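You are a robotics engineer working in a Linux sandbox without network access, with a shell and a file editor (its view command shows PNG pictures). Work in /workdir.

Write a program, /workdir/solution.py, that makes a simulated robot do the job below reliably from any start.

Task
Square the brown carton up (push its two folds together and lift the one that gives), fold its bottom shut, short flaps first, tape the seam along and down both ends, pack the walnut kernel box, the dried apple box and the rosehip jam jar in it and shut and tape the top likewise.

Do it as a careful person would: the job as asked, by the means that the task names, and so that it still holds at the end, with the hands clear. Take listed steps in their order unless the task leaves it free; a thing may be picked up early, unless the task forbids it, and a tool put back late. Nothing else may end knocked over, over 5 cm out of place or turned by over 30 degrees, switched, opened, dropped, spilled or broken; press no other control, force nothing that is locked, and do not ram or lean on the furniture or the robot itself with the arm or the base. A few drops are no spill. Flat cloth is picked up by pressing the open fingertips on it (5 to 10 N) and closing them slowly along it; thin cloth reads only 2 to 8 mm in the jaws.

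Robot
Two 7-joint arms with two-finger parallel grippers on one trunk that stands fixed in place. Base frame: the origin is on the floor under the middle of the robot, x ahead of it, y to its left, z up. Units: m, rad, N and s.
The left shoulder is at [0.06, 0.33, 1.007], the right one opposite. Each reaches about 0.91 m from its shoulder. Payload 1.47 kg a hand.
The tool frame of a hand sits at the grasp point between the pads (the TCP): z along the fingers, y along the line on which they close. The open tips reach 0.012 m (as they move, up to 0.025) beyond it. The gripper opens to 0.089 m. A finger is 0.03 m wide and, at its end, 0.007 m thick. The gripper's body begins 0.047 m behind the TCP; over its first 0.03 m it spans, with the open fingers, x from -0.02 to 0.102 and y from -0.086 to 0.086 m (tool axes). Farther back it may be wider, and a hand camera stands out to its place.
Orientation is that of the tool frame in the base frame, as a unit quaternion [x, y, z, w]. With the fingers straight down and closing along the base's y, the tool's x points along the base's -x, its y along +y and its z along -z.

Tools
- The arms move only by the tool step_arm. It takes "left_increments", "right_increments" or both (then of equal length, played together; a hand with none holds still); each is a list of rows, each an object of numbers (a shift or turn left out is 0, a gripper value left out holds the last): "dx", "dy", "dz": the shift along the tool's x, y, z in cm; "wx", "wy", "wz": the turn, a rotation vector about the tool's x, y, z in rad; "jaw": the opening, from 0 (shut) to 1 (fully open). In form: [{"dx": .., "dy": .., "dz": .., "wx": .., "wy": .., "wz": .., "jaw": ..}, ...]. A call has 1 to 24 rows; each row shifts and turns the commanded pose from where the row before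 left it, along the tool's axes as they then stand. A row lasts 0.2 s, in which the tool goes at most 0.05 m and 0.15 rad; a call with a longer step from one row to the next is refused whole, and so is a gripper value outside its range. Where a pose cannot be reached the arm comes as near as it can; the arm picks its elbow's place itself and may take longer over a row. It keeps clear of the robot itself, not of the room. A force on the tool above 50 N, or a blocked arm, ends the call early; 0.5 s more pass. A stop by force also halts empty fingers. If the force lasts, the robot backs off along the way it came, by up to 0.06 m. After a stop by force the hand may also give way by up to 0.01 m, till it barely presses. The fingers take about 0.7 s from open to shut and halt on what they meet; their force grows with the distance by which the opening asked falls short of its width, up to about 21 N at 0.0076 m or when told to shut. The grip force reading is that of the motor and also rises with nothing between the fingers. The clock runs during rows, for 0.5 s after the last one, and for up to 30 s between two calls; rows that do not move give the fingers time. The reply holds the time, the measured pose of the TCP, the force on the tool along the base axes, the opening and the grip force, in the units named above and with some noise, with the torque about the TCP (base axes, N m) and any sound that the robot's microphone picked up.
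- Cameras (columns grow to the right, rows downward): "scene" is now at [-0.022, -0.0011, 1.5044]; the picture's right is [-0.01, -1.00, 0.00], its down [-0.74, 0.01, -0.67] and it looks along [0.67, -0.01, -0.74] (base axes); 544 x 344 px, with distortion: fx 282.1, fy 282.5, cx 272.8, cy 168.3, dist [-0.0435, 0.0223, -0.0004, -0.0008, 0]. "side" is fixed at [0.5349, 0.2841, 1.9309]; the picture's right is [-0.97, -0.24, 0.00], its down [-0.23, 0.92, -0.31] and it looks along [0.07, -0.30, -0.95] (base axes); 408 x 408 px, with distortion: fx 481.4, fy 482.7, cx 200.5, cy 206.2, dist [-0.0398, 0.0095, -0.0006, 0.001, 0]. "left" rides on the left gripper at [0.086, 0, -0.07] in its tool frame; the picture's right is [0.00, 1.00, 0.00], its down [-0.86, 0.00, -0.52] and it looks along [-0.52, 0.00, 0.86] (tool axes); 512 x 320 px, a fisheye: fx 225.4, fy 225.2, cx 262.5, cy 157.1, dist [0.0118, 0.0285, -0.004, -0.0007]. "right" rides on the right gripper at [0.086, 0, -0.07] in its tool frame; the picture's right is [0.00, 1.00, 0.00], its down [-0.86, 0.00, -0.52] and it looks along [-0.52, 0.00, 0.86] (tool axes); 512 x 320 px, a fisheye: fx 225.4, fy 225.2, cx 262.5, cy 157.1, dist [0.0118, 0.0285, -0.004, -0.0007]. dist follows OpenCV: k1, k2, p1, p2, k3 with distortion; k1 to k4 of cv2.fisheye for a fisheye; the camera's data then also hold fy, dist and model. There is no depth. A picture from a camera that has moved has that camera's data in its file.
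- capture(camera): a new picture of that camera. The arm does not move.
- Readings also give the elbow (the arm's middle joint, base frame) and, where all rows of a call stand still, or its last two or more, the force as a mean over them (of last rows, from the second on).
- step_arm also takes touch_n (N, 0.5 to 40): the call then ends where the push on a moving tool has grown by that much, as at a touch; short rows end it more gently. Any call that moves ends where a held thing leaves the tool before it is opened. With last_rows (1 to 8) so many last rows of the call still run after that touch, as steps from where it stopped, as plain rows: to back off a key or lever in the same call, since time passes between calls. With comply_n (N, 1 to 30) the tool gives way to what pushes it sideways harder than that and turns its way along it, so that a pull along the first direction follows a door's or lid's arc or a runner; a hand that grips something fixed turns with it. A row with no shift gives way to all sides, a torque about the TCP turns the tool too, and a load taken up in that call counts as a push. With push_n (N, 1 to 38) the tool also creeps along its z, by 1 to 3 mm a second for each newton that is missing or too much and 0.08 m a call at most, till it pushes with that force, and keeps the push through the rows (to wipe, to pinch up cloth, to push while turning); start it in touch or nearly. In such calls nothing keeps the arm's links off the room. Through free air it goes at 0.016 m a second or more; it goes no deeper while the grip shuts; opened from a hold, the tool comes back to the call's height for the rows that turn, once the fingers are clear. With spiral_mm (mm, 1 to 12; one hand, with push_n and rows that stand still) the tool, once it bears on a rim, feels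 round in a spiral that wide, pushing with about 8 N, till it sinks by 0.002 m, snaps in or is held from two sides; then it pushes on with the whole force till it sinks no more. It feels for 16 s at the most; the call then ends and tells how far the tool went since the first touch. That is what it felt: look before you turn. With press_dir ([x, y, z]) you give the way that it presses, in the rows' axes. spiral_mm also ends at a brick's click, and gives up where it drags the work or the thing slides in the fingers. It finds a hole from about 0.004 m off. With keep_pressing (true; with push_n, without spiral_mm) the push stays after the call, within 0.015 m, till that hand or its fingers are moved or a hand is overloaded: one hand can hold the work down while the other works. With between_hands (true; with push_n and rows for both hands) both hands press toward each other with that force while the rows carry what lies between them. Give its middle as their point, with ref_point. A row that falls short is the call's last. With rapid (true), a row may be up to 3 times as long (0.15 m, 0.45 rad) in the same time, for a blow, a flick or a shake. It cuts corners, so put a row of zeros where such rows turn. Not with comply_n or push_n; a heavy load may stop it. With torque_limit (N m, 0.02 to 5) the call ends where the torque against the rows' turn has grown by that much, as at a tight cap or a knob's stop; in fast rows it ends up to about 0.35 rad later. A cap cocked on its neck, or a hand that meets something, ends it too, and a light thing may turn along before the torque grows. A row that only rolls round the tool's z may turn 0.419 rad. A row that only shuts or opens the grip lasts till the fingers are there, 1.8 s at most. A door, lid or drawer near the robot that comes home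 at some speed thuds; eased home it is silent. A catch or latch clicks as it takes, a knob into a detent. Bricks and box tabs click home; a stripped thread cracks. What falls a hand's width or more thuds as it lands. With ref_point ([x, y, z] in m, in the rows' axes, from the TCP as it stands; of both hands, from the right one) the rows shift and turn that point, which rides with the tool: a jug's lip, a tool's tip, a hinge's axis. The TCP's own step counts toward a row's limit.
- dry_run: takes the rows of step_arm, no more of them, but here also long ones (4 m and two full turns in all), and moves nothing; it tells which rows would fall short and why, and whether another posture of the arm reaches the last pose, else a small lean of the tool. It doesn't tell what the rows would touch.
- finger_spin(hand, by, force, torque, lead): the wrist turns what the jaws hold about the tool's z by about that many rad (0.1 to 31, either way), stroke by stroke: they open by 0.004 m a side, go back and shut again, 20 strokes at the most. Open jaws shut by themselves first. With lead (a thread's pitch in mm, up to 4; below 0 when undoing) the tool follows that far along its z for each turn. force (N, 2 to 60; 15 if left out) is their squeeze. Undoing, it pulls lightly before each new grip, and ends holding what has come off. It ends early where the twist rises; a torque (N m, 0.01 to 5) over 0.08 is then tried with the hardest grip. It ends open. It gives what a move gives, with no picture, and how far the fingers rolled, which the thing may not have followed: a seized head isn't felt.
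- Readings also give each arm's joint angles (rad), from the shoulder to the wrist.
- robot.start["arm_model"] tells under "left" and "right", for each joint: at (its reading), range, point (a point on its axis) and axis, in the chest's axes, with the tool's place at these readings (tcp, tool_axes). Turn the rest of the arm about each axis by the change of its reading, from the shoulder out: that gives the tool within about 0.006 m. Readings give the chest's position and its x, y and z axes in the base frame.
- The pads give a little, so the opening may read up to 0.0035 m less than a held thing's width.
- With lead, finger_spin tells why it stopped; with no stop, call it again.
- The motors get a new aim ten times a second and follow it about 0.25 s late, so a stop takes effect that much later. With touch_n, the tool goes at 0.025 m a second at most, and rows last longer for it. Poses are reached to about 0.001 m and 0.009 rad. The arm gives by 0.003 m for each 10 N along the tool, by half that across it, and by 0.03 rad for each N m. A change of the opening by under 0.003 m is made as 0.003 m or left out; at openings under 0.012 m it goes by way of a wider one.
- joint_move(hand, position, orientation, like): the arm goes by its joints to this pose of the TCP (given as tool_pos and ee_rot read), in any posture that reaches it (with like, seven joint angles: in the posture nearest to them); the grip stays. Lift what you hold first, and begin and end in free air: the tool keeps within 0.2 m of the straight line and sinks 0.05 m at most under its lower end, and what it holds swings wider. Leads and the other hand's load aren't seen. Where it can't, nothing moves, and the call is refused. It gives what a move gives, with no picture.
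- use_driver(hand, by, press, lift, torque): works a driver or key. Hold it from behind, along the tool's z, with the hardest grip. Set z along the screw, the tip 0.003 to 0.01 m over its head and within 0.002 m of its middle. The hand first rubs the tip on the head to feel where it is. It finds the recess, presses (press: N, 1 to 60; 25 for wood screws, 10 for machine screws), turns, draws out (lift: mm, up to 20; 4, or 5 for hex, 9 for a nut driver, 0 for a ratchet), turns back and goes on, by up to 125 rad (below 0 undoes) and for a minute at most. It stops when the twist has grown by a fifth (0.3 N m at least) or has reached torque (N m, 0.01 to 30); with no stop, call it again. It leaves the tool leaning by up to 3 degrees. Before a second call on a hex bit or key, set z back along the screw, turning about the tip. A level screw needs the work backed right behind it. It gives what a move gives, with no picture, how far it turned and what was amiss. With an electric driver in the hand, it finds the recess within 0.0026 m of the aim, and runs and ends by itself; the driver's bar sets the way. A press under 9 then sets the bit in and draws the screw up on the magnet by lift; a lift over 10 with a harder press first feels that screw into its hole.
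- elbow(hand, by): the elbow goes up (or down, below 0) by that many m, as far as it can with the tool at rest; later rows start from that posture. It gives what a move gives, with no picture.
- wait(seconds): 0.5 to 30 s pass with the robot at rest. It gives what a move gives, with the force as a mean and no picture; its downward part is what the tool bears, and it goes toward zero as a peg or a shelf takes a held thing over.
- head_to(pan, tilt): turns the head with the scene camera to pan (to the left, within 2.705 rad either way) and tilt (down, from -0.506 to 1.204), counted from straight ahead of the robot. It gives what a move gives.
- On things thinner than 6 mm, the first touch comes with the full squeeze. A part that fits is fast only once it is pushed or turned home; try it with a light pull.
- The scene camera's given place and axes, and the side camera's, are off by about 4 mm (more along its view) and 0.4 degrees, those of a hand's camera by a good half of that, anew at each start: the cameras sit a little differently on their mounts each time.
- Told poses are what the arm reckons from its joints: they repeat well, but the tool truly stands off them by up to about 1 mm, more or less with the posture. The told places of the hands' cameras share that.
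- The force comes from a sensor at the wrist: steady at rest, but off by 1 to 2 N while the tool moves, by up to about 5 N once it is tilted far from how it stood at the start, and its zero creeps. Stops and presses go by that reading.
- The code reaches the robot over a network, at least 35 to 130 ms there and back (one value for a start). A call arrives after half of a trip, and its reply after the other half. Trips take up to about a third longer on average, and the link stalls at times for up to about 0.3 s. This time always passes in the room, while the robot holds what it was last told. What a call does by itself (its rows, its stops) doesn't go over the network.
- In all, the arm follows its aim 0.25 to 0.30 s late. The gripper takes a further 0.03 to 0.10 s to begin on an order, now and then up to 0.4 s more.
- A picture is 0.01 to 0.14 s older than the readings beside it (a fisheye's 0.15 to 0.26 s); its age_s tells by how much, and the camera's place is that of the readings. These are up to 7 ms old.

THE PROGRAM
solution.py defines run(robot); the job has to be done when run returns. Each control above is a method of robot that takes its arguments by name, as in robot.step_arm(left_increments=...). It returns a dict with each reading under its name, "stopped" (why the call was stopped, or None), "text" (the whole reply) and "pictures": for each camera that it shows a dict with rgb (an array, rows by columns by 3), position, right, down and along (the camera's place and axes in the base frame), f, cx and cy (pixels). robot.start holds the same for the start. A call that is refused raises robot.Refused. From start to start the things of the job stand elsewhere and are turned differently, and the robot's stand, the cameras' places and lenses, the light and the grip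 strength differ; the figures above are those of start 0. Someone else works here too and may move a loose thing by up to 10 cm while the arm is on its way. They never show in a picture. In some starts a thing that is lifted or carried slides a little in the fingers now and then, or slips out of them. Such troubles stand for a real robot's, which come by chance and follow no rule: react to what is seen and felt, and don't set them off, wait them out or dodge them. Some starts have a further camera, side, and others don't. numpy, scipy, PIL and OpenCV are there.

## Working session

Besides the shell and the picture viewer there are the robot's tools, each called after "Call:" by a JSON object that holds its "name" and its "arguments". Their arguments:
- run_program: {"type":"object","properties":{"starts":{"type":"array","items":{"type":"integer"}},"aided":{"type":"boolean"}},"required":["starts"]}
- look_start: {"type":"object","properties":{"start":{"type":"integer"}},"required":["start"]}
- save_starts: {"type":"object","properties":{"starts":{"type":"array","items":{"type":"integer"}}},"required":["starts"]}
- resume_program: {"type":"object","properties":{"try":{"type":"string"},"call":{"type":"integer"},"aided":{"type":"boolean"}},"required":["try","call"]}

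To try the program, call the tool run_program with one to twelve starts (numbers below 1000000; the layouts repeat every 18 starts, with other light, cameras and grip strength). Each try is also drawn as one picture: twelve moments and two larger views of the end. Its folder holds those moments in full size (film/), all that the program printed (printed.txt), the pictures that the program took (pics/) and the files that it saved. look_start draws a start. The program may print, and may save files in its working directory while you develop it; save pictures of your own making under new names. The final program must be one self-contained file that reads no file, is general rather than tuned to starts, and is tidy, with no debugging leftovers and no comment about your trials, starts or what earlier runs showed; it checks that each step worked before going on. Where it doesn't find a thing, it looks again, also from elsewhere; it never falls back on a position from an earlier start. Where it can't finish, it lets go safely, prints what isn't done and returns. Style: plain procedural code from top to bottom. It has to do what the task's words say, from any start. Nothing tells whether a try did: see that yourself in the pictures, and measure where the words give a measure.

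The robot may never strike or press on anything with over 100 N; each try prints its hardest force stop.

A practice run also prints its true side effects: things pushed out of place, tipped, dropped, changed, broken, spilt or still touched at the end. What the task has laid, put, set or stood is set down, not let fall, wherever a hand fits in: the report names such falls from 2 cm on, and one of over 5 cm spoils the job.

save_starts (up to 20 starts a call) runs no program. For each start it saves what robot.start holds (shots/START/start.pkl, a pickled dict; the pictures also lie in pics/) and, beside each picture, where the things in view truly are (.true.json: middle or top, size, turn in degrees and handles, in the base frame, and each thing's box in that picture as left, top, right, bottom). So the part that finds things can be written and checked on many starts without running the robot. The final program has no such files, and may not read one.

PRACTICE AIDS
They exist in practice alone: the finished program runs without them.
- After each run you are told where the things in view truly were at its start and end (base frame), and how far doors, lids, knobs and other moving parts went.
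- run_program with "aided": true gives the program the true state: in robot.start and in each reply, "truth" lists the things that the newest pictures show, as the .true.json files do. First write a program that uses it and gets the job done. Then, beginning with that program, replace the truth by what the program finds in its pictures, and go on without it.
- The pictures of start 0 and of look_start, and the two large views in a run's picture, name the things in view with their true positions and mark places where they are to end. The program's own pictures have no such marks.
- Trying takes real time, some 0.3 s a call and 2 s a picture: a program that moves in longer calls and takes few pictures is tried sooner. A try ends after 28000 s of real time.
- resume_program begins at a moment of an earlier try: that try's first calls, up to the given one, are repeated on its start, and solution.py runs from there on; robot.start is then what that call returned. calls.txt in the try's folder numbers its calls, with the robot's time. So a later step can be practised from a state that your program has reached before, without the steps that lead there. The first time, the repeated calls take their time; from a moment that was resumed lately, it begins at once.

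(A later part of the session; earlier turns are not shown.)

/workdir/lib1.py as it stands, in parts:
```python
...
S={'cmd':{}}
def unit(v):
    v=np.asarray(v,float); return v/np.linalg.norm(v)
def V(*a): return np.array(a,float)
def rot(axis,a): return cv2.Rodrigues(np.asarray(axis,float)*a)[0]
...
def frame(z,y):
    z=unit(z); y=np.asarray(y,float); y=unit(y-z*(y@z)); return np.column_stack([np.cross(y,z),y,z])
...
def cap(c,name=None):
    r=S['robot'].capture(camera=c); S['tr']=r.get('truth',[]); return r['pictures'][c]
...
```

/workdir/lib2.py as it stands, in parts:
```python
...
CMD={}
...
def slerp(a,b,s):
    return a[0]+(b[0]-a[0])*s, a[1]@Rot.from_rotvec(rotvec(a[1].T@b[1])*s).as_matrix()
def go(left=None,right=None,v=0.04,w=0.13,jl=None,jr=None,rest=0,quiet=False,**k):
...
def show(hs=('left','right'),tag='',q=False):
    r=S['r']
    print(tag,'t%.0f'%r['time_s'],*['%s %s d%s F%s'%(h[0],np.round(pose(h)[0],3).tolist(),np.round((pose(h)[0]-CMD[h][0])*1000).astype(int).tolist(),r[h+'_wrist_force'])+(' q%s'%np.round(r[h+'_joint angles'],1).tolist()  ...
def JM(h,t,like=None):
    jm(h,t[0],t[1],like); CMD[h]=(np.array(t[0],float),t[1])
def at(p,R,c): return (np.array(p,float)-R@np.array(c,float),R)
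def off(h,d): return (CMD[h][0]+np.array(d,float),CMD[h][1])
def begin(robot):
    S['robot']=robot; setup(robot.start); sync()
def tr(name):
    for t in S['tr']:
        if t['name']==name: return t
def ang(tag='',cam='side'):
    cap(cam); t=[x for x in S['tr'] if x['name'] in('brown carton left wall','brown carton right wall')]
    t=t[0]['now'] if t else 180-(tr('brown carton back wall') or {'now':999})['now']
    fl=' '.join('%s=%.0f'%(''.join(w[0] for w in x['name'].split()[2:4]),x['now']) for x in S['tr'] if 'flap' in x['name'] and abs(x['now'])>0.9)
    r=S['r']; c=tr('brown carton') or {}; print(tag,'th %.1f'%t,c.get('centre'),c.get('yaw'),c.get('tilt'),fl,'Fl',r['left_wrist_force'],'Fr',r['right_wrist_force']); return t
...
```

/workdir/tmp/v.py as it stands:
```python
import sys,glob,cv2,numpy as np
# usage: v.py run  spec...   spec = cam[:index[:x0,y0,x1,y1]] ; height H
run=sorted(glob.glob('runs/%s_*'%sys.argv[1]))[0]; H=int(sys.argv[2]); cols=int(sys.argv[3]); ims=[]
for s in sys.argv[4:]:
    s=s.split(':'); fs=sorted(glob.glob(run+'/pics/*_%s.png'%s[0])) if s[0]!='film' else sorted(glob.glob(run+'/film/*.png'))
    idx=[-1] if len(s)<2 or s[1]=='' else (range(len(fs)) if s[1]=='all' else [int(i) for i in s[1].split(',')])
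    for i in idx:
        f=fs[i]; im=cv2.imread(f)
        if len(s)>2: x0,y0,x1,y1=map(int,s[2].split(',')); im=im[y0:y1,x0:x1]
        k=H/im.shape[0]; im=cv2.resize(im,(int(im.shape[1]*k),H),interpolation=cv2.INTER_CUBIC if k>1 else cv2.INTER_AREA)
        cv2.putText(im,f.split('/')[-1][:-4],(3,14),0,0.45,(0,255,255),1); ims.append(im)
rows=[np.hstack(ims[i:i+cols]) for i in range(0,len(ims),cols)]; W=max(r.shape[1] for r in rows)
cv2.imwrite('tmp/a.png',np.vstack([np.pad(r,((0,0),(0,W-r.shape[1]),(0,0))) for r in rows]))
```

Call:
{"name": "resume_program", "arguments": {"try": "016_start0", "call": 11}}

```text
start 0: the program ran to its end; ended at 96 s after 22 calls; force stops 0; side effects: parcel gun is still touched; picture: runs/020_start0/film.png
truly, at the start (base frame, m): brown carton middle [0.674, -0.18, 0.742], turned -90.0 degrees; walnut kernel box middle [0.626, 0.177, 0.769], turned -15.0 degrees; brown carton inside top [0.632, -0.18, 0.813], turned -90.0 degrees; dried apple box middle [0.601, 0.085, 0.767], turned -10.0 degrees; rosehip jam jar middle [0.65, 0.266, 0.781], turned -5.0 degrees; brown carton left bottom flap middle [0.595, -0.15, 0.748], turned to 0.0 degrees (shut 90.0, open 0.0); brown carton front bottom flap middle [0.591, -0.18, 0.742], turned to 0.0 degrees (shut 90.0, open 0.0); brown carton back bottom flap middle [0.591, -0.32, 0.751], turned to 0.0 degrees (shut 90.0, open 0.0); brown carton left wall middle [0.674, -0.15, 0.748], turned to 2.0 degrees (shut 90.0, open 0.0); brown carton back wall middle [0.674, -0.32, 0.751], turned to 178.0 degrees (shut 90.0, open 0.0)
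truly, at the end (base frame, m): brown carton middle [0.66, 0.005, 0.749], turned -89.0 degrees; walnut kernel box middle [0.626, 0.189, 0.769], turned -11.0 degrees; brown carton inside top [0.618, 0.0, 0.821], turned -89.0 degrees; dried apple box middle [0.596, 0.131, 0.767], turned 1.0 degrees; rosehip jam jar middle [0.649, 0.271, 0.781], turned -6.0 degrees; blue tape gun middle [0.66, -0.101, 1.019], turned -172.0 degrees; brown carton back wall middle [0.663, -0.135, 0.751], turned to 178.0 degrees (shut 90.0, open 0.0); brown carton back bottom flap middle [0.58, -0.137, 0.751], turned to -0.1 degrees (shut 90.0, open 0.0); brown carton left wall middle [0.659, 0.035, 0.757], turned to 2.0 degrees (shut 90.0, open 0.0); brown carton back top flap middle [0.747, -0.133, 0.751], turned to 0.2 degrees (shut 90.0, open 0.0); brown carton front bottom flap middle [0.576, 0.003, 0.75], turned to 0.7 degrees (shut 90.0, open 0.0); brown carton left bottom flap middle [0.579, 0.033, 0.757], turned to -0.3 degrees (shut 90.0, open 0.0); brown carton front top flap middle [0.744, 0.007, 0.749], turned to -0.2 degrees (shut 90.0, open 0.0); brown carton left top flap middle [0.739, 0.037, 0.757], turned to 0.2 degrees (shut 90.0, open 0.0); produce board middle [0.625, 0.188, 0.744], turned -14.0 degrees; carton leaflet middle [1.01, -0.18, 0.873], turned -90.0 degrees
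truly, parts that move: brown carton left bottom flap turns from 90 (shut) to 0 (open) degrees: 0 at the start, -0.3 to 0 on the way, -0.3 at the end; brown carton front bottom flap turns from 90 (shut) to 0 (open) degrees: 0 at the start, 0 to 0.7 on the way, 0.7 at the end; brown carton back bottom flap turns from 90 (shut) to 0 (open) degrees: 0 at the start, -0.1 to 0 on the way, -0.1 at the end; brown carton left wall turns from 90 (shut) to 0 (open) degrees: 2 at the start, 2 to 2 on the way, 2 at the end; brown carton back wall turns from 90 (shut) to 0 (open) degrees: 178 at the start, 178 to 178 on the way, 178 at the end; brown carton left top flap turns from 90 (shut) to 0 (open) degrees: 0 at the start, 0 to 0.2 on the way, 0.2 at the end; brown carton front top flap turns from 90 (shut) to 0 (open) degrees: 0 at the start, -0.2 to 0 on the way, -0.2 at the end; brown carton back top flap turns from 90 (shut) to 0 (open) degrees: 0 at the start, 0 to 0.2 on the way, 0.2 at the end
elev 45 F[-0.9, 1.4, -6.1] T[0.31, -0.28, -0.19] w0.0220
  [ 0.6618 -0.3837  0.7613] F[-0.7, 1.2, 0.6] T[-0.41, -0.34, -0.08] w0.0220
  F[-0.6, 0.2, -0.4] T[-0.5, -0.35, -0.1] w0.0220
  F[-0.7, 0.7, -6.2] T[0.3, -0.3, -0.12] w0.0220
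elev 20 F[-0.7, 1.0, -6.0] T[0.34, -0.28, -0.15] w0.0220
  [ 0.6591 -0.3797  0.76  ] F[-0.4, 1.0, -1.7] T[-0.46, -0.39, -0.08] w0.0220
  F[-0.8, -0.3, -0.5] T[-0.77, -0.35, -0.1] w0.0223
  F[-1.0, 0.9, -6.1] T[0.34, -0.3, -0.14] w0.0220
elev 125 F[-0.9, 0.4, -6.2] T[-0.13, -0.33, -0.09] w0.0220
  [ 0.6609 -0.2967  0.7529] F[-0.5, -0.1, 0.2] T[0.69, -0.4, -0.14] w0.0220
  F[-0.9, 0.3, 0.0] T[0.75, -0.42, -0.1] w0.0220
  F[-0.8, 0.7, -6.5] T[-0.12, -0.35, -0.13] w0.0220
elev 90 F[-0.9, 0.3, -6.3] T[0.07, -0.35, -0.08] w0.0220
  [ 0.6601 -0.2809  0.7538] F[-1.5, 0.3, 1.2] T[0.27, -0.26, -0.07] w0.0220
  F[-0.6, 1.7, 0.6] T[0.44, -0.45, -0.17] w0.0220
  F[-0.4, 0.7, -6.5] T[0.1, -0.35, -0.12] w0.0220
F[-0.5, 0.7, -6.8] T[0.1, -0.41, -0.11] w0.0220
```

View /workdir/runs/020_start0/film.png

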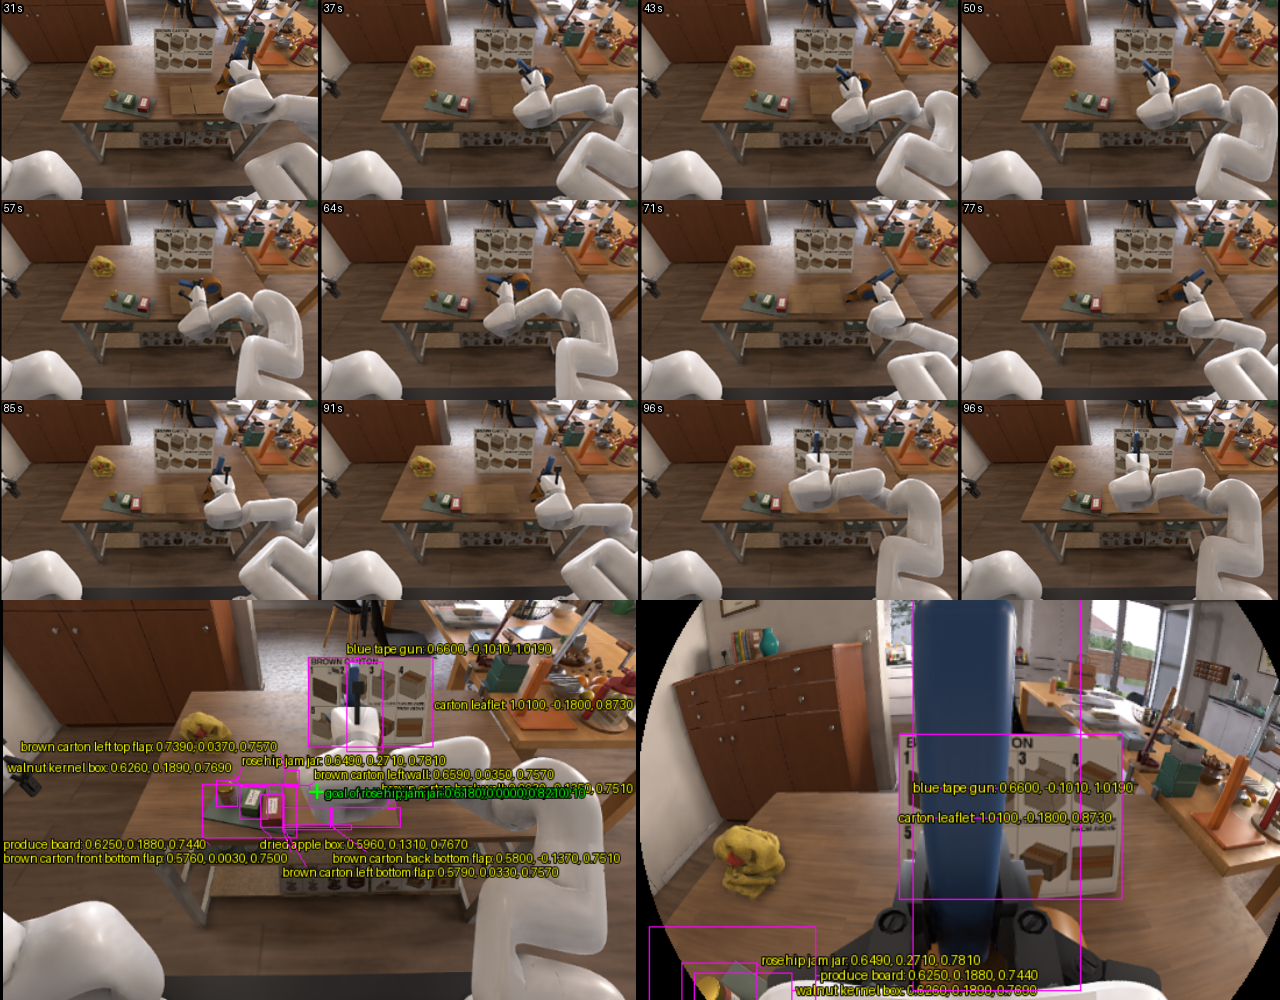

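```bash
cd /workdir
cat > tmp/e1.py <<'EOF'
def run(robot):
    begin(robot); t=ang()
    go(off('left',[-0.04,0,0.012]),off('right',[0,-0.06,0.03]),v=0.02,quiet=True)
    go(off('left',[0,0.12,0]),quiet=True); go(off('left',[0.045,0,0]),quiet=True)
    go(off('left',[0,0,-0.03]),v=0.003,touch_n=3,quiet=True)
    go(off('left',[-0.004,0,-0.008]),v=0.003,rest=3); t=ang()
    print(tr('brown carton right bottom flap'))
    f=tr('brown carton right bottom flap'); H=np.array(f['centre'])+V(0.035,0,0)
    H[2]=0.82
    def T(al,r=0.05,o=0.002):
        a=np.radians(al); hd=np.radians(np.interp(al,[0,90,150],[40,10,0])); R=frame([np.cos(hd),np.sin(hd),0],[0,0,-1])
        return at(H+r*V(-np.cos(a),np.sin(a),0)+o*V(-np.sin(a),-np.cos(a),0),R,V(-0.015 if al<=90 else np.interp(al,[90,110],[-0.015,0.015]),0,0.025))
    print(T(0)[1])
    go(None,off('right',[-0.1,-0.05,0.12]),quiet=True)
    JM('right',(T(0)[0]+V(-0.05,-0.03,0.08),T(0)[1]))
    go(None,T(-15),quiet=True); last=-15; ang()
    for al in (15,-10,30,-10,60,0,90,70,50,20,90,120,90,50,150,120,90,60):
        go(None,[T(x) for x in np.linspace(last,al,6)[1:]],v=0.02,rest=4,quiet=True); ang(al); last=al
EOF
cat lib1.py lib2.py tmp/e1.py > solution.py
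```

```text
(no output)
```

Call:
{"name": "resume_program", "arguments": {"try": "014_start0", "call": 77, "aided": true}}

```text
start 0: the program ran to its end; ended at 164 s after 47 calls; force stops 0; side effects: parcel front bottom is still touched; picture: runs/021_start0/film.png
truly, at the start (base frame, m): brown carton middle [0.674, -0.18, 0.742], turned -90.0 degrees; walnut kernel box middle [0.626, 0.177, 0.769], turned -15.0 degrees; brown carton inside top [0.632, -0.18, 0.813], turned -90.0 degrees; dried apple box middle [0.601, 0.085, 0.767], turned -10.0 degrees; rosehip jam jar middle [0.65, 0.266, 0.781], turned -5.0 degrees; brown carton left bottom flap middle [0.595, -0.15, 0.748], turned to 0.0 degrees (shut 90.0, open 0.0); brown carton front bottom flap middle [0.591, -0.18, 0.742], turned to 0.0 degrees (shut 90.0, open 0.0); brown carton back bottom flap middle [0.591, -0.32, 0.751], turned to 0.0 degrees (shut 90.0, open 0.0); brown carton left wall middle [0.674, -0.15, 0.748], turned to 2.0 degrees (shut 90.0, open 0.0); brown carton back wall middle [0.674, -0.32, 0.751], turned to 178.0 degrees (shut 90.0, open 0.0)
truly, at the end (base frame, m): brown carton middle [0.69, -0.08, 0.742], turned -77.0 degrees; walnut kernel box middle [0.625, 0.182, 0.769], turned -15.0 degrees; brown carton inside top [0.649, -0.09, 0.813], turned -77.0 degrees; dried apple box middle [0.599, 0.09, 0.767], turned -10.0 degrees; rosehip jam jar middle [0.649, 0.27, 0.781], turned -5.0 degrees; brown carton right bottom flap middle [0.634, -0.196, 0.813], turned to 1.3 degrees (shut 90.0, open 0.0); brown carton front bottom flap middle [0.608, -0.099, 0.742], turned to -0.0 degrees (shut 90.0, open 0.0); brown carton left bottom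 flap middle [0.589, 0.002, 0.814], turned to -0.0 degrees (shut 90.0, open 0.0); brown carton back bottom flap middle [0.608, -0.098, 0.885], turned to 1.5 degrees (shut 90.0, open 0.0); brown carton left wall middle [0.667, 0.019, 0.814], turned to 90.1 degrees (shut 90.0, open 0.0); brown carton right wall middle [0.713, -0.179, 0.814], turned to 90.1 degrees (shut 90.0, open 0.0); brown carton back wall middle [0.69, -0.08, 0.885], turned to 89.9 degrees (shut 90.0, open 0.0); brown carton front top flap middle [0.772, -0.062, 0.743], turned to 1.2 degrees (shut 90.0, open 0.0); brown carton left top flap middle [0.745, 0.037, 0.814], turned to -0.0 degrees (shut 90.0, open 0.0); brown carton right top flap middle [0.79, -0.162, 0.814], turned to -0.0 degrees (shut 90.0, open 0.0); brown carton back top flap middle [0.772, -0.061, 0.885], turned to 0.0 degrees (shut 90.0, open 0.0)
truly, parts that move: brown carton left bottom flap turns from 90 (shut) to 0 (open) degrees: 0 at the start, 0 to 0 on the way, -0 at the end; brown carton front bottom flap turns from 90 (shut) to 0 (open) degrees: 0 at the start, -3.6 to 0.1 on the way, -0 at the end; brown carton back bottom flap turns from 90 (shut) to 0 (open) degrees: 0 at the start, 0 to 4.1 on the way, 1.5 at the end; brown carton left wall turns from 90 (shut) to 0 (open) degrees: 2 at the start, 2 to 135.1 on the way, 90.1 at the end; brown carton back wall turns from 90 (shut) to 0 (open) degrees: 178 at the start, 45 to 178 on the way, 89.9 at the end; brown carton right wall turns from 90 (shut) to 0 (open) degrees: 80.4 at the start, 29.5 to 135.1 on the way, 90.1 at the end; brown carton left top flap turns from 90 (shut) to 0 (open) degrees: 0 at the start, 0 to 0 on the way, -0 at the end; brown carton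 right bottom flap turns from 90 (shut) to 0 (open) degrees: -0 at the start, -9.4 to 7.4 on the way, 1.3 at the end
, 0.742] -88.0 0 rb=-1 Fl [2.1, 3.5, 8.3] Fr [-0.4, -0.9, -0.7]
 t109 l [0.564, -0.058, 0.767] d[4, 0, 7] F[0.7, 2.0, 9.4]
 th 81.9 [0.666, -0.113, 0.742] -92.0 0 bb=3 rb=-1 Fl [0.7, 2.0, 9.4] Fr [-0.2, -1.0, -0.6]
{'name': 'brown carton right bottom flap', 'centre': [0.581, -0.222, 0.812], 'handles': [[0.554, -0.219, 0.79]], 'moves': 'turns', 'axis': [0.01, 0.14, -0.99], 'pivot': [0.617, -0.223, 0.813], 'now': -1.4, 'shut_open': [90.0, 0.0]}
[[ 0.6428  0.      0.766 ]
 [-0.766   0.      0.6428]
 [ 0.     -1.      0.    ]]
jm right t 114.2 p [ 0.506  -0.2815  0.8992] F [-1.2, -0.8, -2.8] T [0.27, -0.33, -0.03] w 0.0 q [1.51, -0.58, -1.92, 2.67, 1.89, 0.98, -1.53] el [0.1, -0.51, 1.24]
 th 81.5 [0.666, -0.113, 0.742] -92.0 0 rb=-1 bb=3 Fl [0.4, 1.9, 9.4] Fr [-1.4, -0.8, -2.7]
15 th 87.8 [0.666, -0.112, 0.742] -92.0 0 rb=3 bb=4 Fl [0.5, 2.3, 9.4] Fr [-0.6, -2.8, -2.7]
-10 th 87.7 [0.666, -0.113, 0.742] -92.0 0 rb=1 bb=4 Fl [0.7, 1.8, 9.3] Fr [-1.2, -0.6, -2.9]
30 th 97.5 [0.666, -0.112, 0.742] -92.0 0 rb=3 bb=3 Fl [0.6, 2.0, 9.4] Fr [-1.4, -1.7, -3.2]
-10 th 97.4 [0.666, -0.112, 0.742] -92.0 0 rb=1 bb=3 Fl [0.9, 1.8, 9.3] Fr [-1.1, -0.8, -3.1]
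60 th 113.1 [0.666, -0.112, 0.742] -92.0 0 rb=3 bb=2 Fl [1.1, 1.7, 9.3] Fr [-1.5, -1.3, -2.5]
0 th 102.8 [0.666, -0.112, 0.742] -92.0 0 rb=2 bb=2 Fl [1.0, 1.7, 9.3] Fr [-1.1, -0.6, -2.8]
90 th 120.1 [0.666, -0.112, 0.742] -92.0 0 rb=3 bb=2 Fl [0.9, 1.8, 9.2] Fr [-1.4, -1.5, -2.4]
70 th 117.0 [0.666, -0.112, 0.742] -92.0 0 rb=2 bb=2 Fl [0.9, 1.6, 9.4] Fr [-1.1, -1.1, -2.8]
50 th 109.8 [0.666, -0.112, 0.742] -92.0 0 rb=2 bb=2 Fl [1.0, 1.7, 9.3] Fr [-1.0, -0.6, -2.3]
20 th 102.9 [0.666, -0.112, 0.742] -92.0 0 rb=2 bb=2 Fl [1.0, 1.6, 9.3] Fr [-1.1, -0.7, -2.7]
90 th 119.8 [0.666, -0.112, 0.742] -92.0 0 rb=3 bb=2 Fl [0.9, 1.6, 9.2] Fr [-1.0, -1.8, -2.3]
120 th 135.0 [0.675, -0.094, 0.743] -88.0 1 rb=7 fb=-4 bb=2 ft=2 Fl [3.1, 5.7, 10.3] Fr [-6.8, -10.4, 3.8]
90 th 111.5 [0.673, -0.096, 0.742] -89.0 0 rb=2 bb=2 Fl [1.5, 4.4, 9.5] Fr [-1.2, -0.4, -2.5]
50 th 101.7 [0.673, -0.096, 0.742] -89.0 0 rb=2 bb=2 ft=1 Fl [1.6, 4.2, 9.5] Fr [-1.4, -1.2, -2.7]
150 th 120.3 [0.692, -0.078, 0.742] -76.0 0 rb=6 bb=2 ft=1 Fl [4.6, -1.2, 7.3] Fr [-6.6, -1.1, -0.2]
120 th 129.4 [0.69, -0.08, 0.742] -77.0 0 rb=4 bb=2 Fl [1.6, -0.2, 8.4] Fr [-0.4, -0.8, -1.8]
90 th 112.0 [0.69, -0.08, 0.742] -77.0 0 rb=2 bb=2 Fl [1.6, -0.3, 8.6] Fr [-0.9, -0.8, -2.6]
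60 th 90.1 [0.69, -0.08, 0.742] -77.0 0 rb=1 bb=2 ft=1 Fl [1.3, 0.0, 8.7] Fr [-0.9, 0.1, -2.7]
```

```bash
cd /workdir
cat >> lib2.py <<'EOF'
def part(n): return tr('brown carton '+n)
def allt():
    T={}
    for c in ('side','scene','left','right'):
        cap(c)
        for t in S['tr']: T[t['name']]=t
        if all('brown carton '+w in T for w in ('left wall','right wall','back wall','left bottom flap','right bottom flap','front bottom flap','back bottom flap')) and 'brown carton' in T: break
    S['tr']=list(T.values())
EOF
cat > tmp/e1.py <<'EOF'
def run(robot):
    begin(robot); t=ang()
    go(off('left',[-0.08,0,0.03]),off('right',[0,-0.08,0.05]),v=0.02,quiet=True)
    go(off('left',[0,0.25,0.15]),off('right',[-0.1,0,0.12]),quiet=True); ang()
    f=part('right bottom flap'); print(f)
    c=np.array(f['centre']); c[0]-=0.012
    a=np.radians(15); R=frame([np.cos(a),0,-np.sin(a)],[0,-1,0])
    JM('right',(c+V(-0.08,0,0.06),R),like=[0,0.2,0,2.4,0,-0.8,0])
    go(None,[(c+V(-0.07,0,0.01),R),(c,R)],jr=0.5,v=0.02)
    go(None,CMD['right'],jr=0,rest=6); ang()
    R1=rot(Y,np.pi/2)@R
    go(None,[(c+V(0,0,0.08),rot(Y,0.3)@R),(V(0.62,-0.24,1.0),R1)],v=0.02,w=0.1); ang(); print(part('right bottom flap'))
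    go(None,(V(0.62,-0.24,0.92),R1),v=0.004,touch_n=1.5); ang()
    go(None,CMD['right'],jr=0.5,rest=4,quiet=True); go(None,off('right',[0,0,0.08])); allt(); ang()
    for t in S['tr']:
        if 'carton' in t['name']: print(t['name'][13:],t['centre'],t.get('pivot'),t.get('axis'),t.get('now'))
EOF
cat lib1.py lib2.py tmp/e1.py > solution.py
```

```text
(no output)
```

Call:
{"name": "resume_program", "arguments": {"try": "014_start0", "call": 77, "aided": true}}

```text
start 0: the program crashed; ended at 126 s after 16 calls; force stops 0; side effects: none; picture: runs/022_start0/film.png
truly, at the start (base frame, m): brown carton middle [0.674, -0.18, 0.742], turned -90.0 degrees; walnut kernel box middle [0.626, 0.177, 0.769], turned -15.0 degrees; brown carton inside top [0.632, -0.18, 0.813], turned -90.0 degrees; dried apple box middle [0.601, 0.085, 0.767], turned -10.0 degrees; rosehip jam jar middle [0.65, 0.266, 0.781], turned -5.0 degrees; brown carton left bottom flap middle [0.595, -0.15, 0.748], turned to 0.0 degrees (shut 90.0, open 0.0); brown carton front bottom flap middle [0.591, -0.18, 0.742], turned to 0.0 degrees (shut 90.0, open 0.0); brown carton back bottom flap middle [0.591, -0.32, 0.751], turned to 0.0 degrees (shut 90.0, open 0.0); brown carton left wall middle [0.674, -0.15, 0.748], turned to 2.0 degrees (shut 90.0, open 0.0); brown carton back wall middle [0.674, -0.32, 0.751], turned to 178.0 degrees (shut 90.0, open 0.0)
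truly, at the end (base frame, m): brown carton middle [0.749, -0.079, 0.746], turned -101.0 degrees; walnut kernel box middle [0.626, 0.177, 0.769], turned -15.0 degrees; brown carton inside top [0.707, -0.074, 0.818], turned -101.0 degrees; dried apple box middle [0.601, 0.085, 0.767], turned -10.0 degrees; rosehip jam jar middle [0.65, 0.266, 0.781], turned -5.0 degrees; brown carton back bottom flap middle [0.649, -0.158, 0.851], turned to 1.6 degrees (shut 90.0, open 0.0); brown carton back wall middle [0.731, -0.174, 0.852], turned to 130.9 degrees (shut 90.0, open 0.0); brown carton right bottom flap middle [0.643, -0.211, 0.793], turned to -0.4 degrees (shut 90.0, open 0.0); brown carton right wall middle [0.721, -0.226, 0.793], turned to 49.1 degrees (shut 90.0, open 0.0); brown carton back top flap middle [0.813, -0.189, 0.852], turned to 0.0 degrees (shut 90.0, open 0.0); brown carton left bottom flap middle [0.68, -0.012, 0.804], turned to -0.0 degrees (shut 90.0, open 0.0); produce board middle [0.625, 0.174, 0.744], turned -15.0 degrees; brown carton right top flap middle [0.8, -0.241, 0.793], turned to -0.0 degrees (shut 90.0, open 0.0); brown carton front bottom flap middle [0.667, -0.064, 0.747], turned to 1.4 degrees (shut 90.0, open 0.0); brown carton left wall middle [0.759, -0.027, 0.804], turned to 49.1 degrees (shut 90.0, open 0.0); brown carton left top flap middle [0.837, -0.042, 0.804], turned to 0.0 degrees (shut 90.0, open 0.0)
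truly, parts that move: brown carton left bottom flap turns from 90 (shut) to 0 (open) degrees: 0 at the start, 0 to 0 on the way, -0 at the end; brown carton front bottom flap turns from 90 (shut) to 0 (open) degrees: 0 at the start, 0 to 1.4 on the way, 1.4 at the end; brown carton back bottom flap turns from 90 (shut) to 0 (open) degrees: 0 at the start, 0 to 2.5 on the way, 1.6 at the end; brown carton left wall turns from 90 (shut) to 0 (open) degrees: 2 at the start, 2 to 85.9 on the way, 49.1 at the end; brown carton back wall turns from 90 (shut) to 0 (open) degrees: 178 at the start, 94.1 to 178 on the way, 130.9 at the end; brown carton right bottom flap turns from 90 (shut) to 0 (open) degrees: -1.4 at the start, -1.4 to -0.1 on the way, -0.4 at the end; brown carton right wall turns from 90 (shut) to 0 (open) degrees: 85.9 at the start, 28.3 to 85.9 on the way, 49.1 at the end; brown carton right top flap turns from 90 (shut) to 0 (open) degrees: -0 at the start, -0 to -0 on the way, -0 at the end
 th 85.9 [0.676, -0.109, 0.742] -88.0 0 rb=-1 Fl [2.1, 3.5, 8.3] Fr [-0.4, -0.9, -0.7]
 th 84.1 [0.664, -0.112, 0.742] -89.0 0 rb=-1 Fl [-0.4, 0.0, -0.9] Fr [-0.5, -1.1, -0.7]
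{'name': 'brown carton right bottom flap', 'centre': [0.585, -0.223, 0.813], 'handles': [[0.558, -0.221, 0.791]], 'moves': 'turns', 'axis': [0.0, 0.1, -0.99], 'pivot': [0.621, -0.222, 0.813], 'now': -1.4, 'shut_open': [90.0, 0.0]}
jm right t 108.7 p [ 0.4929 -0.2233  0.8725] F [-0.7, 0.7, -1.1] T [-0.04, -0.3, -0.16] w 0.0 q [0.69, 0.63, -0.17, 2.79, 0.5, -1.49, 0.22] el [0.23, -0.2, 1.21]
 t111 r [0.573, -0.222, 0.813] d[0, 1, 0] F[-1.3, 0.7, -1.1]
 t113 r [0.573, -0.222, 0.813] d[0, 1, 0] F[-1.1, 0.8, -1.4]
 th 29.6 [0.752, -0.083, 0.77] -104.0 17 bb=2 fb=1 Fl [0.2, 0.4, -1.0] Fr [-1.1, 0.8, -1.4]
 t118 r [0.62, -0.239, 1.0] d[1, 1, 0] F[-0.5, -0.4, 0.2]
 th 49.1 [0.749, -0.079, 0.746] -101.0 2 bb=2 fb=1 Fl [0.0, 0.2, -0.7] Fr [-0.5, -0.4, 0.2]
{'name': 'brown carton right bottom flap', 'centre': [0.643, -0.211, 0.793], 'handles': [[0.619, -0.191, 0.777]], 'moves': 'turns', 'axis': [0.13, 0.67, -0.73], 'pivot': [0.678, -0.218, 0.793], 'now': -0.4, 'shut_open': [90.0, 0.0]}
 t123 r [0.62, -0.239, 0.92] d[0, 1, -1] F[0.1, -0.9, -0.3]
 th 49.1 [0.749, -0.079, 0.746] -101.0 2 bb=2 fb=1 Fl [0.1, 0.1, -0.7] Fr [0.1, -0.9, -0.3]
 t126 r [0.62, -0.24, 0.999] d[0, 1, -1] F[0.3, -0.4, -0.8]
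 th 49.1 [0.749, -0.079, 0.746] -101.0 2 bb=2 fb=1 Fl [0.2, 0.2, -0.8] Fr [0.3, -0.4, -0.8]
 [0.749, -0.079, 0.746] None None None
Traceback (most recent call last):
  File "solution.py", line 202, in run
    if 'carton' in t['name']: print(t['name'][13:],t['centre'],t.get('pivot'),t.get('axis'),t.get('now'))
                                                   ~^^^^^^^^^^
KeyError: 'centre'
```

```bash
cd /workdir; python3 tmp/v.py 022 300 4 film:1,2,3,4,5,6,7,8:170,40,450,260
```

```text
(no output)
```

View /workdir/tmp/a.png

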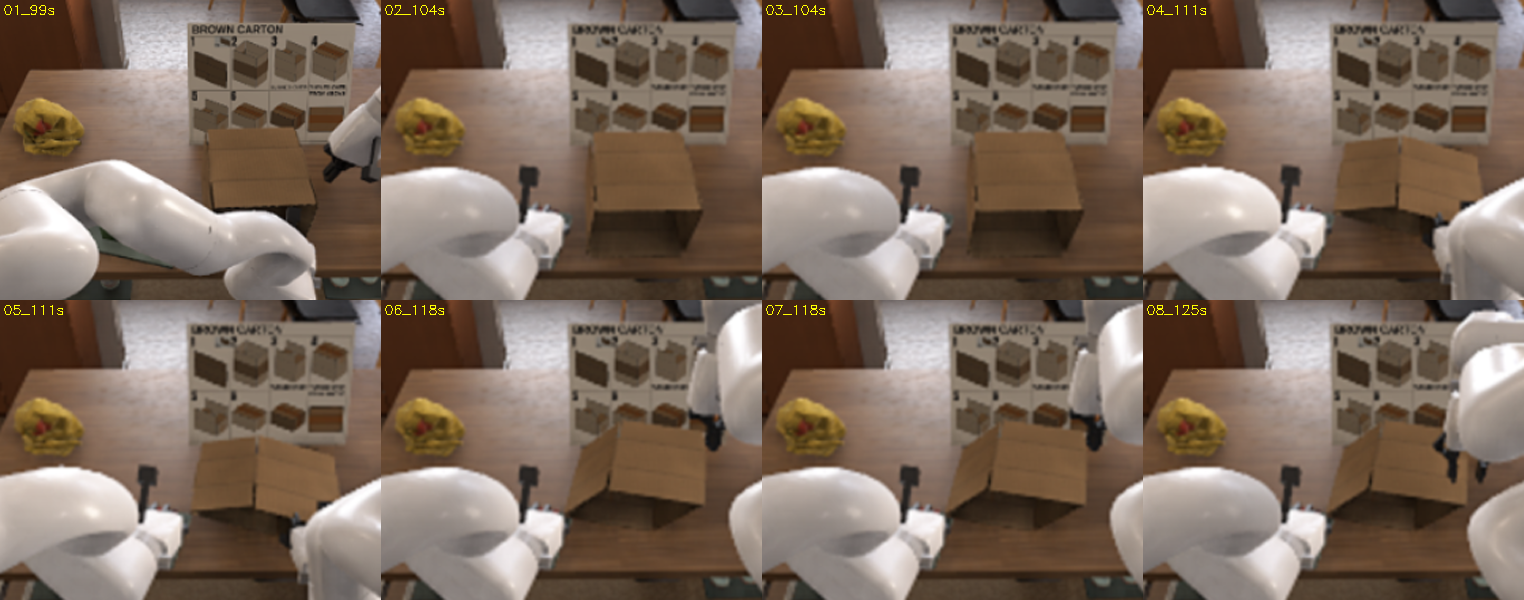

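```bash
cd /workdir
cat >> lib2.py <<'EOF'
def dump(keys=('wall','bottom flap')):
    for t in S['tr']:
        if 'centre' in t and (t['name']=='brown carton' or any(k in t['name'] for k in keys)): print(t['name'][13:],t['centre'],t.get('pivot'),t.get('axis'),t.get('now'))
EOF
cat > tmp/e1.py <<'EOF'
def run(robot):
    begin(robot); t=ang()
    go(off('left',[-0.08,0,0.03]),off('right',[0,-0.08,0.05]),v=0.02,quiet=True); ang()
    f=part('back bottom flap'); print(f)
    c=np.array(f['centre']); c[0]-=0.012
    R=frame([1,0,0],[0,0,1])
    go([(c+V(-0.09,0.03,0),R)],off('right',[0,-0.1,0.1]),jl=0.5,quiet=True); show(q=True)
    go([(c+V(-0.07,0,0),R),(c,R)],v=0.02)
    go(CMD['left'],jl=0,rest=6); ang()
    R1=rot(Y,np.pi/2)@R
    go([(c+V(0,0,0.06),rot(Y,0.2)@R),(V(0.68,-0.13,1.0),R1)],v=0.02,w=0.1); show(q=True); ang()
    go((V(0.68,-0.13,0.92),R1),v=0.004,touch_n=1.5); ang()
    go(CMD['left'],jl=0.5,rest=4,quiet=True); go(off('left',[-0.01,0,0.08])); go(off('left',[-0.1,0.25,0.0])); allt(); dump(('wall','flap'))
EOF
cat lib1.py lib2.py tmp/e1.py > solution.py
```

```text
(no output)
```

Call:
{"name": "resume_program", "arguments": {"try": "014_start0", "call": 77, "aided": true}}

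```text
start 0: the program ran to its end; ended at 122 s after 15 calls; force stops 0; side effects: none; picture: runs/023_start0/film.png
truly, at the start (base frame, m): brown carton middle [0.674, -0.18, 0.742], turned -90.0 degrees; walnut kernel box middle [0.626, 0.177, 0.769], turned -15.0 degrees; brown carton inside top [0.632, -0.18, 0.813], turned -90.0 degrees; dried apple box middle [0.601, 0.085, 0.767], turned -10.0 degrees; rosehip jam jar middle [0.65, 0.266, 0.781], turned -5.0 degrees; brown carton left bottom flap middle [0.595, -0.15, 0.748], turned to 0.0 degrees (shut 90.0, open 0.0); brown carton front bottom flap middle [0.591, -0.18, 0.742], turned to 0.0 degrees (shut 90.0, open 0.0); brown carton back bottom flap middle [0.591, -0.32, 0.751], turned to 0.0 degrees (shut 90.0, open 0.0); brown carton left wall middle [0.674, -0.15, 0.748], turned to 2.0 degrees (shut 90.0, open 0.0); brown carton back wall middle [0.674, -0.32, 0.751], turned to 178.0 degrees (shut 90.0, open 0.0)
truly, at the end (base frame, m): brown carton middle [0.767, -0.105, 0.742], turned -68.0 degrees; walnut kernel box middle [0.626, 0.177, 0.769], turned -15.0 degrees; brown carton inside top [0.728, -0.121, 0.813], turned -68.0 degrees; dried apple box middle [0.601, 0.085, 0.767], turned -10.0 degrees; rosehip jam jar middle [0.65, 0.266, 0.781], turned -5.0 degrees; brown carton left bottom flap middle [0.658, -0.05, 0.813], turned to 0.0 degrees (shut 90.0, open 0.0); brown carton left wall middle [0.732, -0.02, 0.813], turned to 82.4 degrees (shut 90.0, open 0.0); blue tape gun middle [0.719, -0.51, 0.769], turned 0.0 degrees; produce board middle [0.625, 0.174, 0.744], turned -15.0 degrees; brown carton back bottom flap middle [0.696, -0.154, 0.885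], turned to -1.2 degrees (shut 90.0, open 0.0); brown carton right bottom flap middle [0.735, -0.239, 0.813], turned to -1.4 degrees (shut 90.0, open 0.0); brown carton back wall middle [0.774, -0.122, 0.884], turned to 97.6 degrees (shut 90.0, open 0.0); brown carton left top flap middle [0.806, 0.011, 0.813], turned to 0.0 degrees (shut 90.0, open 0.0); brown carton right wall middle [0.809, -0.208, 0.813], turned to 82.4 degrees (shut 90.0, open 0.0); brown carton front bottom flap middle [0.689, -0.137, 0.742], turned to 0.3 degrees (shut 90.0, open 0.0); brown carton back top flap middle [0.851, -0.091, 0.884], turned to 0.0 degrees (shut 90.0, open 0.0)
truly, parts that move: brown carton left bottom flap turns from 90 (shut) to 0 (open) degrees: 0 at the start, 0 to 0 on the way, 0 at the end; brown carton front bottom flap turns from 90 (shut) to 0 (open) degrees: 0 at the start, 0 to 0.3 on the way, 0.3 at the end; brown carton back bottom flap turns from 90 (shut) to 0 (open) degrees: 0 at the start, -1.2 to 0 on the way, -1.2 at the end; brown carton left wall turns from 90 (shut) to 0 (open) degrees: 2 at the start, 2 to 85.9 on the way, 82.4 at the end; brown carton back wall turns from 90 (shut) to 0 (open) degrees: 178 at the start, 94.1 to 178 on the way, 97.6 at the end; brown carton right bottom flap turns from 90 (shut) to 0 (open) degrees: -1.4 at the start, -1.4 to -1.4 on the way, -1.4 at the end; brown carton right wall turns from 90 (shut) to 0 (open) degrees: 85.9 at the start, 82.4 to 85.9 on the way, 82.4 at the end; brown carton right top flap turns from 90 (shut) to 0 (open) degrees: -0 at the start, -0 to -0 on the way, 0 at the end
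on back bottom flap', 'centre': [0.581, -0.127, 0.885], 'handles': [[0.554, -0.16, 0.885]], 'moves': 'turns', 'axis': [0.01, -1.0, 0.0], 'pivot': [0.616, -0.127, 0.885], 'now': 0.0, 'shut_open': [90.0, 0.0]}
 t104 l [0.476, -0.118, 0.86] d[-3, -21, -25] F[-0.5, 0.3, -1.0] q[-0.1, 1.6, 1.3, 2.2, -3.1, 2.0, 3.1] r [0.666, -0.44, 1.011] d[0, 15, -16] F[-0.5, -1.2, -1.0] q[2.2, -1.1, -1.7, 1.0, -0.6, 1.7, -3.0] left hand out of reach, approached as far as the arm can: row 11 (row 11: joint 5, 7 at its end (1 i
 t106 l [0.562, -0.156, 0.84] d[-7, -29, -45] F[-0.3, 0.5, -0.6]
 t108 l [0.562, -0.156, 0.84] d[-7, -28, -45] F[-0.4, 0.2, -0.7]
 th 84.1 [0.664, -0.112, 0.742] -89.0 0 rb=-1 Fl [-0.4, 0.2, -0.7] Fr [-0.6, -1.1, -1.1]
 t112 l [0.622, -0.195, 0.912] d[-58, -65, -88] F[-0.1, -0.8, -0.5] left hand out of reach, approached as far as the arm can: row 12 (row 12: the arm is stretched; shor
 t112 l [0.622, -0.195, 0.912] d[-58, -65, -88] F[-0.1, -0.8, -0.5] q[0.7, 1.5, 1.8, 0.4, -2.4, 1.7, 2.4] r [0.666, -0.44, 1.011] d[0, 16, -16] F[-0.5, -1.1, -0.8] q[2.2, -1.1, -1.7, 1.0, -0.6, 1.7, -3.0] left hand out of reach, approached as far as the arm can: row 12 (row 12: the arm is stretched; shor
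 th 83.3 [0.712, -0.124, 0.761] -74.0 10 bb=-1 rb=-1 Fl [-0.1, -0.8, -0.5] Fr [-0.5, -1.1, -0.8]
 t116 l [0.646, -0.184, 0.878] d[-34, -54, -42] F[-0.5, -1.1, -0.1] left hand out of reach, approached as far as the arm can: row 12 (row 12: joint 5 at its end (1 is a
 th 83.0 [0.755, -0.103, 0.742] -71.0 1 bb=-1 rb=-1 Fl [-0.5, -1.1, -0.1] Fr [-0.5, -0.8, -0.9]
 t120 l [0.593, -0.197, 0.935] d[-77, -67, -65] F[0.9, -0.1, -0.9]
 t122 l [0.546, 0.063, 0.978] d[-24, -57, -22] F[-0.3, -0.9, -0.5]
 [0.767, -0.105, 0.742] None None None
left bottom flap [0.658, -0.05, 0.813] [0.691, -0.036, 0.813] [0.05, -0.12, 0.99] 0.0
left wall [0.732, -0.02, 0.813] [0.736, -0.03, 0.882] [-0.93, -0.38, 0.0] 82.4
back bottom flap [0.696, -0.154, 0.885] [0.729, -0.141, 0.884] [0.38, -0.93, 0.0] -1.2
right bottom flap [0.735, -0.239, 0.813] [0.768, -0.225, 0.813] [-0.05, 0.12, -0.99] -1.4
back wall [0.774, -0.122, 0.884] [0.812, -0.215, 0.882] [-0.93, -0.38, 0.0] 97.6
left top flap [0.806, 0.011, 0.813] [0.773, -0.003, 0.813] [-0.05, 0.12, -0.99] 0.0
right wall [0.809, -0.208, 0.813] [0.805, -0.198, 0.743] [-0.93, -0.38, 0.0] 82.4
front bottom flap [0.689, -0.137, 0.742] [0.722, -0.124, 0.742] [-0.38, 0.93, 0.0] 0.3
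back top flap [0.851, -0.091, 0.884] [0.818, -0.104, 0.884] [-0.38, 0.93, 0.0] 0.0
```

```bash
cd /workdir; cat > tmp/e1.py <<'EOF'
def run(robot):
    begin(robot); log=[]
    rng=np.random.default_rng(1)
    def rec(): log.append({h:(np.array(S['r'][h+'_joint angles']),CMD[h]) for h in ('left','right')})
    go(off('left',[0,-0.1,0.15]),off('right',[0,-0.1,0.1]),quiet=True); rec()
    for i in range(3): go(CMD['left'],CMD['right'],rest=6,quiet=True); rec()
    for i in range(16):
        T={}
        for h,s in (('left',1),('right',-1)):
            if i%2==0:
                z=unit([rng.uniform(0,1.5),rng.uniform(-0.8,0.8),-rng.uniform(0.1,1)]); R=frame(z,rot(Z,rng.uniform(-1.2,1.2))@V(0,-1,0))
                T[h]=(V(rng.uniform(0.5,0.7),s*rng.uniform(0.15,0.45),rng.uniform(1.05,1.2)),R)
            else: T[h]=off(h,rng.uniform(-0.06,0.06,3))
        if i==0:
            for h in T: JM(h,T[h],like=[0,0.3,0,1.7,0,0.8,0])
            log.append(None); rec(); continue
        a=dict(CMD)
        for s in (0.25,0.5,0.75,1):
            go(slerp(a['left'],T['left'],s),slerp(a['right'],T['right'],s),quiet=True,v=0.05,w=0.15); rec()
    pickle.dump(log,open('iklog.pkl','wb'))
EOF
cat lib1.py lib2.py tmp/e1.py > solution.py
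```

```text
(no output)
```

Call:
{"name": "run_program", "arguments": {"starts": [0], "aided": true}}

```text
start 0: the program ran to its end; ended at 82 s after 66 calls; force stops 0; side effects: none; picture: runs/024_start0/film.png
truly, at the start (base frame, m): brown carton middle [0.674, -0.18, 0.742], turned -90.0 degrees; walnut kernel box middle [0.626, 0.177, 0.769], turned -15.0 degrees; brown carton inside top [0.632, -0.18, 0.813], turned -90.0 degrees; dried apple box middle [0.601, 0.085, 0.767], turned -10.0 degrees; rosehip jam jar middle [0.65, 0.266, 0.781], turned -5.0 degrees; brown carton left bottom flap middle [0.595, -0.15, 0.748], turned to 0.0 degrees (shut 90.0, open 0.0); brown carton front bottom flap middle [0.591, -0.18, 0.742], turned to 0.0 degrees (shut 90.0, open 0.0); brown carton back bottom flap middle [0.591, -0.32, 0.751], turned to 0.0 degrees (shut 90.0, open 0.0); brown carton left wall middle [0.674, -0.15, 0.748], turned to 2.0 degrees (shut 90.0, open 0.0); brown carton back wall middle [0.674, -0.32, 0.751], turned to 178.0 degrees (shut 90.0, open 0.0)
truly, at the end (base frame, m): brown carton middle [0.674, -0.18, 0.742], turned -90.0 degrees; walnut kernel box middle [0.626, 0.177, 0.769], turned -15.0 degrees; brown carton inside top [0.632, -0.18, 0.813], turned -90.0 degrees; dried apple box middle [0.601, 0.085, 0.767], turned -10.0 degrees; rosehip jam jar middle [0.65, 0.266, 0.781], turned -5.0 degrees; produce board middle [0.625, 0.174, 0.744], turned -15.0 degrees
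truly, parts that move: brown carton left bottom flap turns from 90 (shut) to 0 (open) degrees: 0 at the start, 0 to 0 on the way, 0 at the end; brown carton front bottom flap turns from 90 (shut) to 0 (open) degrees: 0 at the start, 0 to 0 on the way, 0 at the end; brown carton back bottom flap turns from 90 (shut) to 0 (open) degrees: 0 at the start, 0 to 0 on the way, 0 at the end; brown carton left wall turns from 90 (shut) to 0 (open) degrees: 2 at the start, 2 to 2 on the way, 2 at the end; brown carton back wall turns from 90 (shut) to 0 (open) degrees: 178 at the start, 178 to 178 on the way, 178 at the end; brown carton back top flap turns from 90 (shut) to 0 (open) degrees: 0 at the start, 0 to 0 on the way, 0 at the end; brown carton left top flap turns from 90 (shut) to 0 (open) degrees: 0 at the start, 0 to 0 on the way, 0 at the end; brown carton front top flap turns from 90 (shut) to 0 (open) degrees: 0 at the start, 0 to 0 on the way, 0 at the end
jm left t 10.0 p [0.5621 0.2767 1.1741] F [-0.5, -0.3, -0.2] T [0.03, -0.07, -0.01] w 0.0887 q [-0.94, -0.8, 1.06, 2.27, -0.77, 0.55, 1.64] el [-0.02, 0.15, 1.23]
jm right t 14.6 p [ 0.6074 -0.2489  1.1681] F [-0.5, 0.8, -1.8] T [0.0, -0.29, -0.13] w 0.0887 q [-1.18, -0.48, 0.96, 2.41, -0.77, -0.66, 0.89] el [0.06, -0.21, 1.28]
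```

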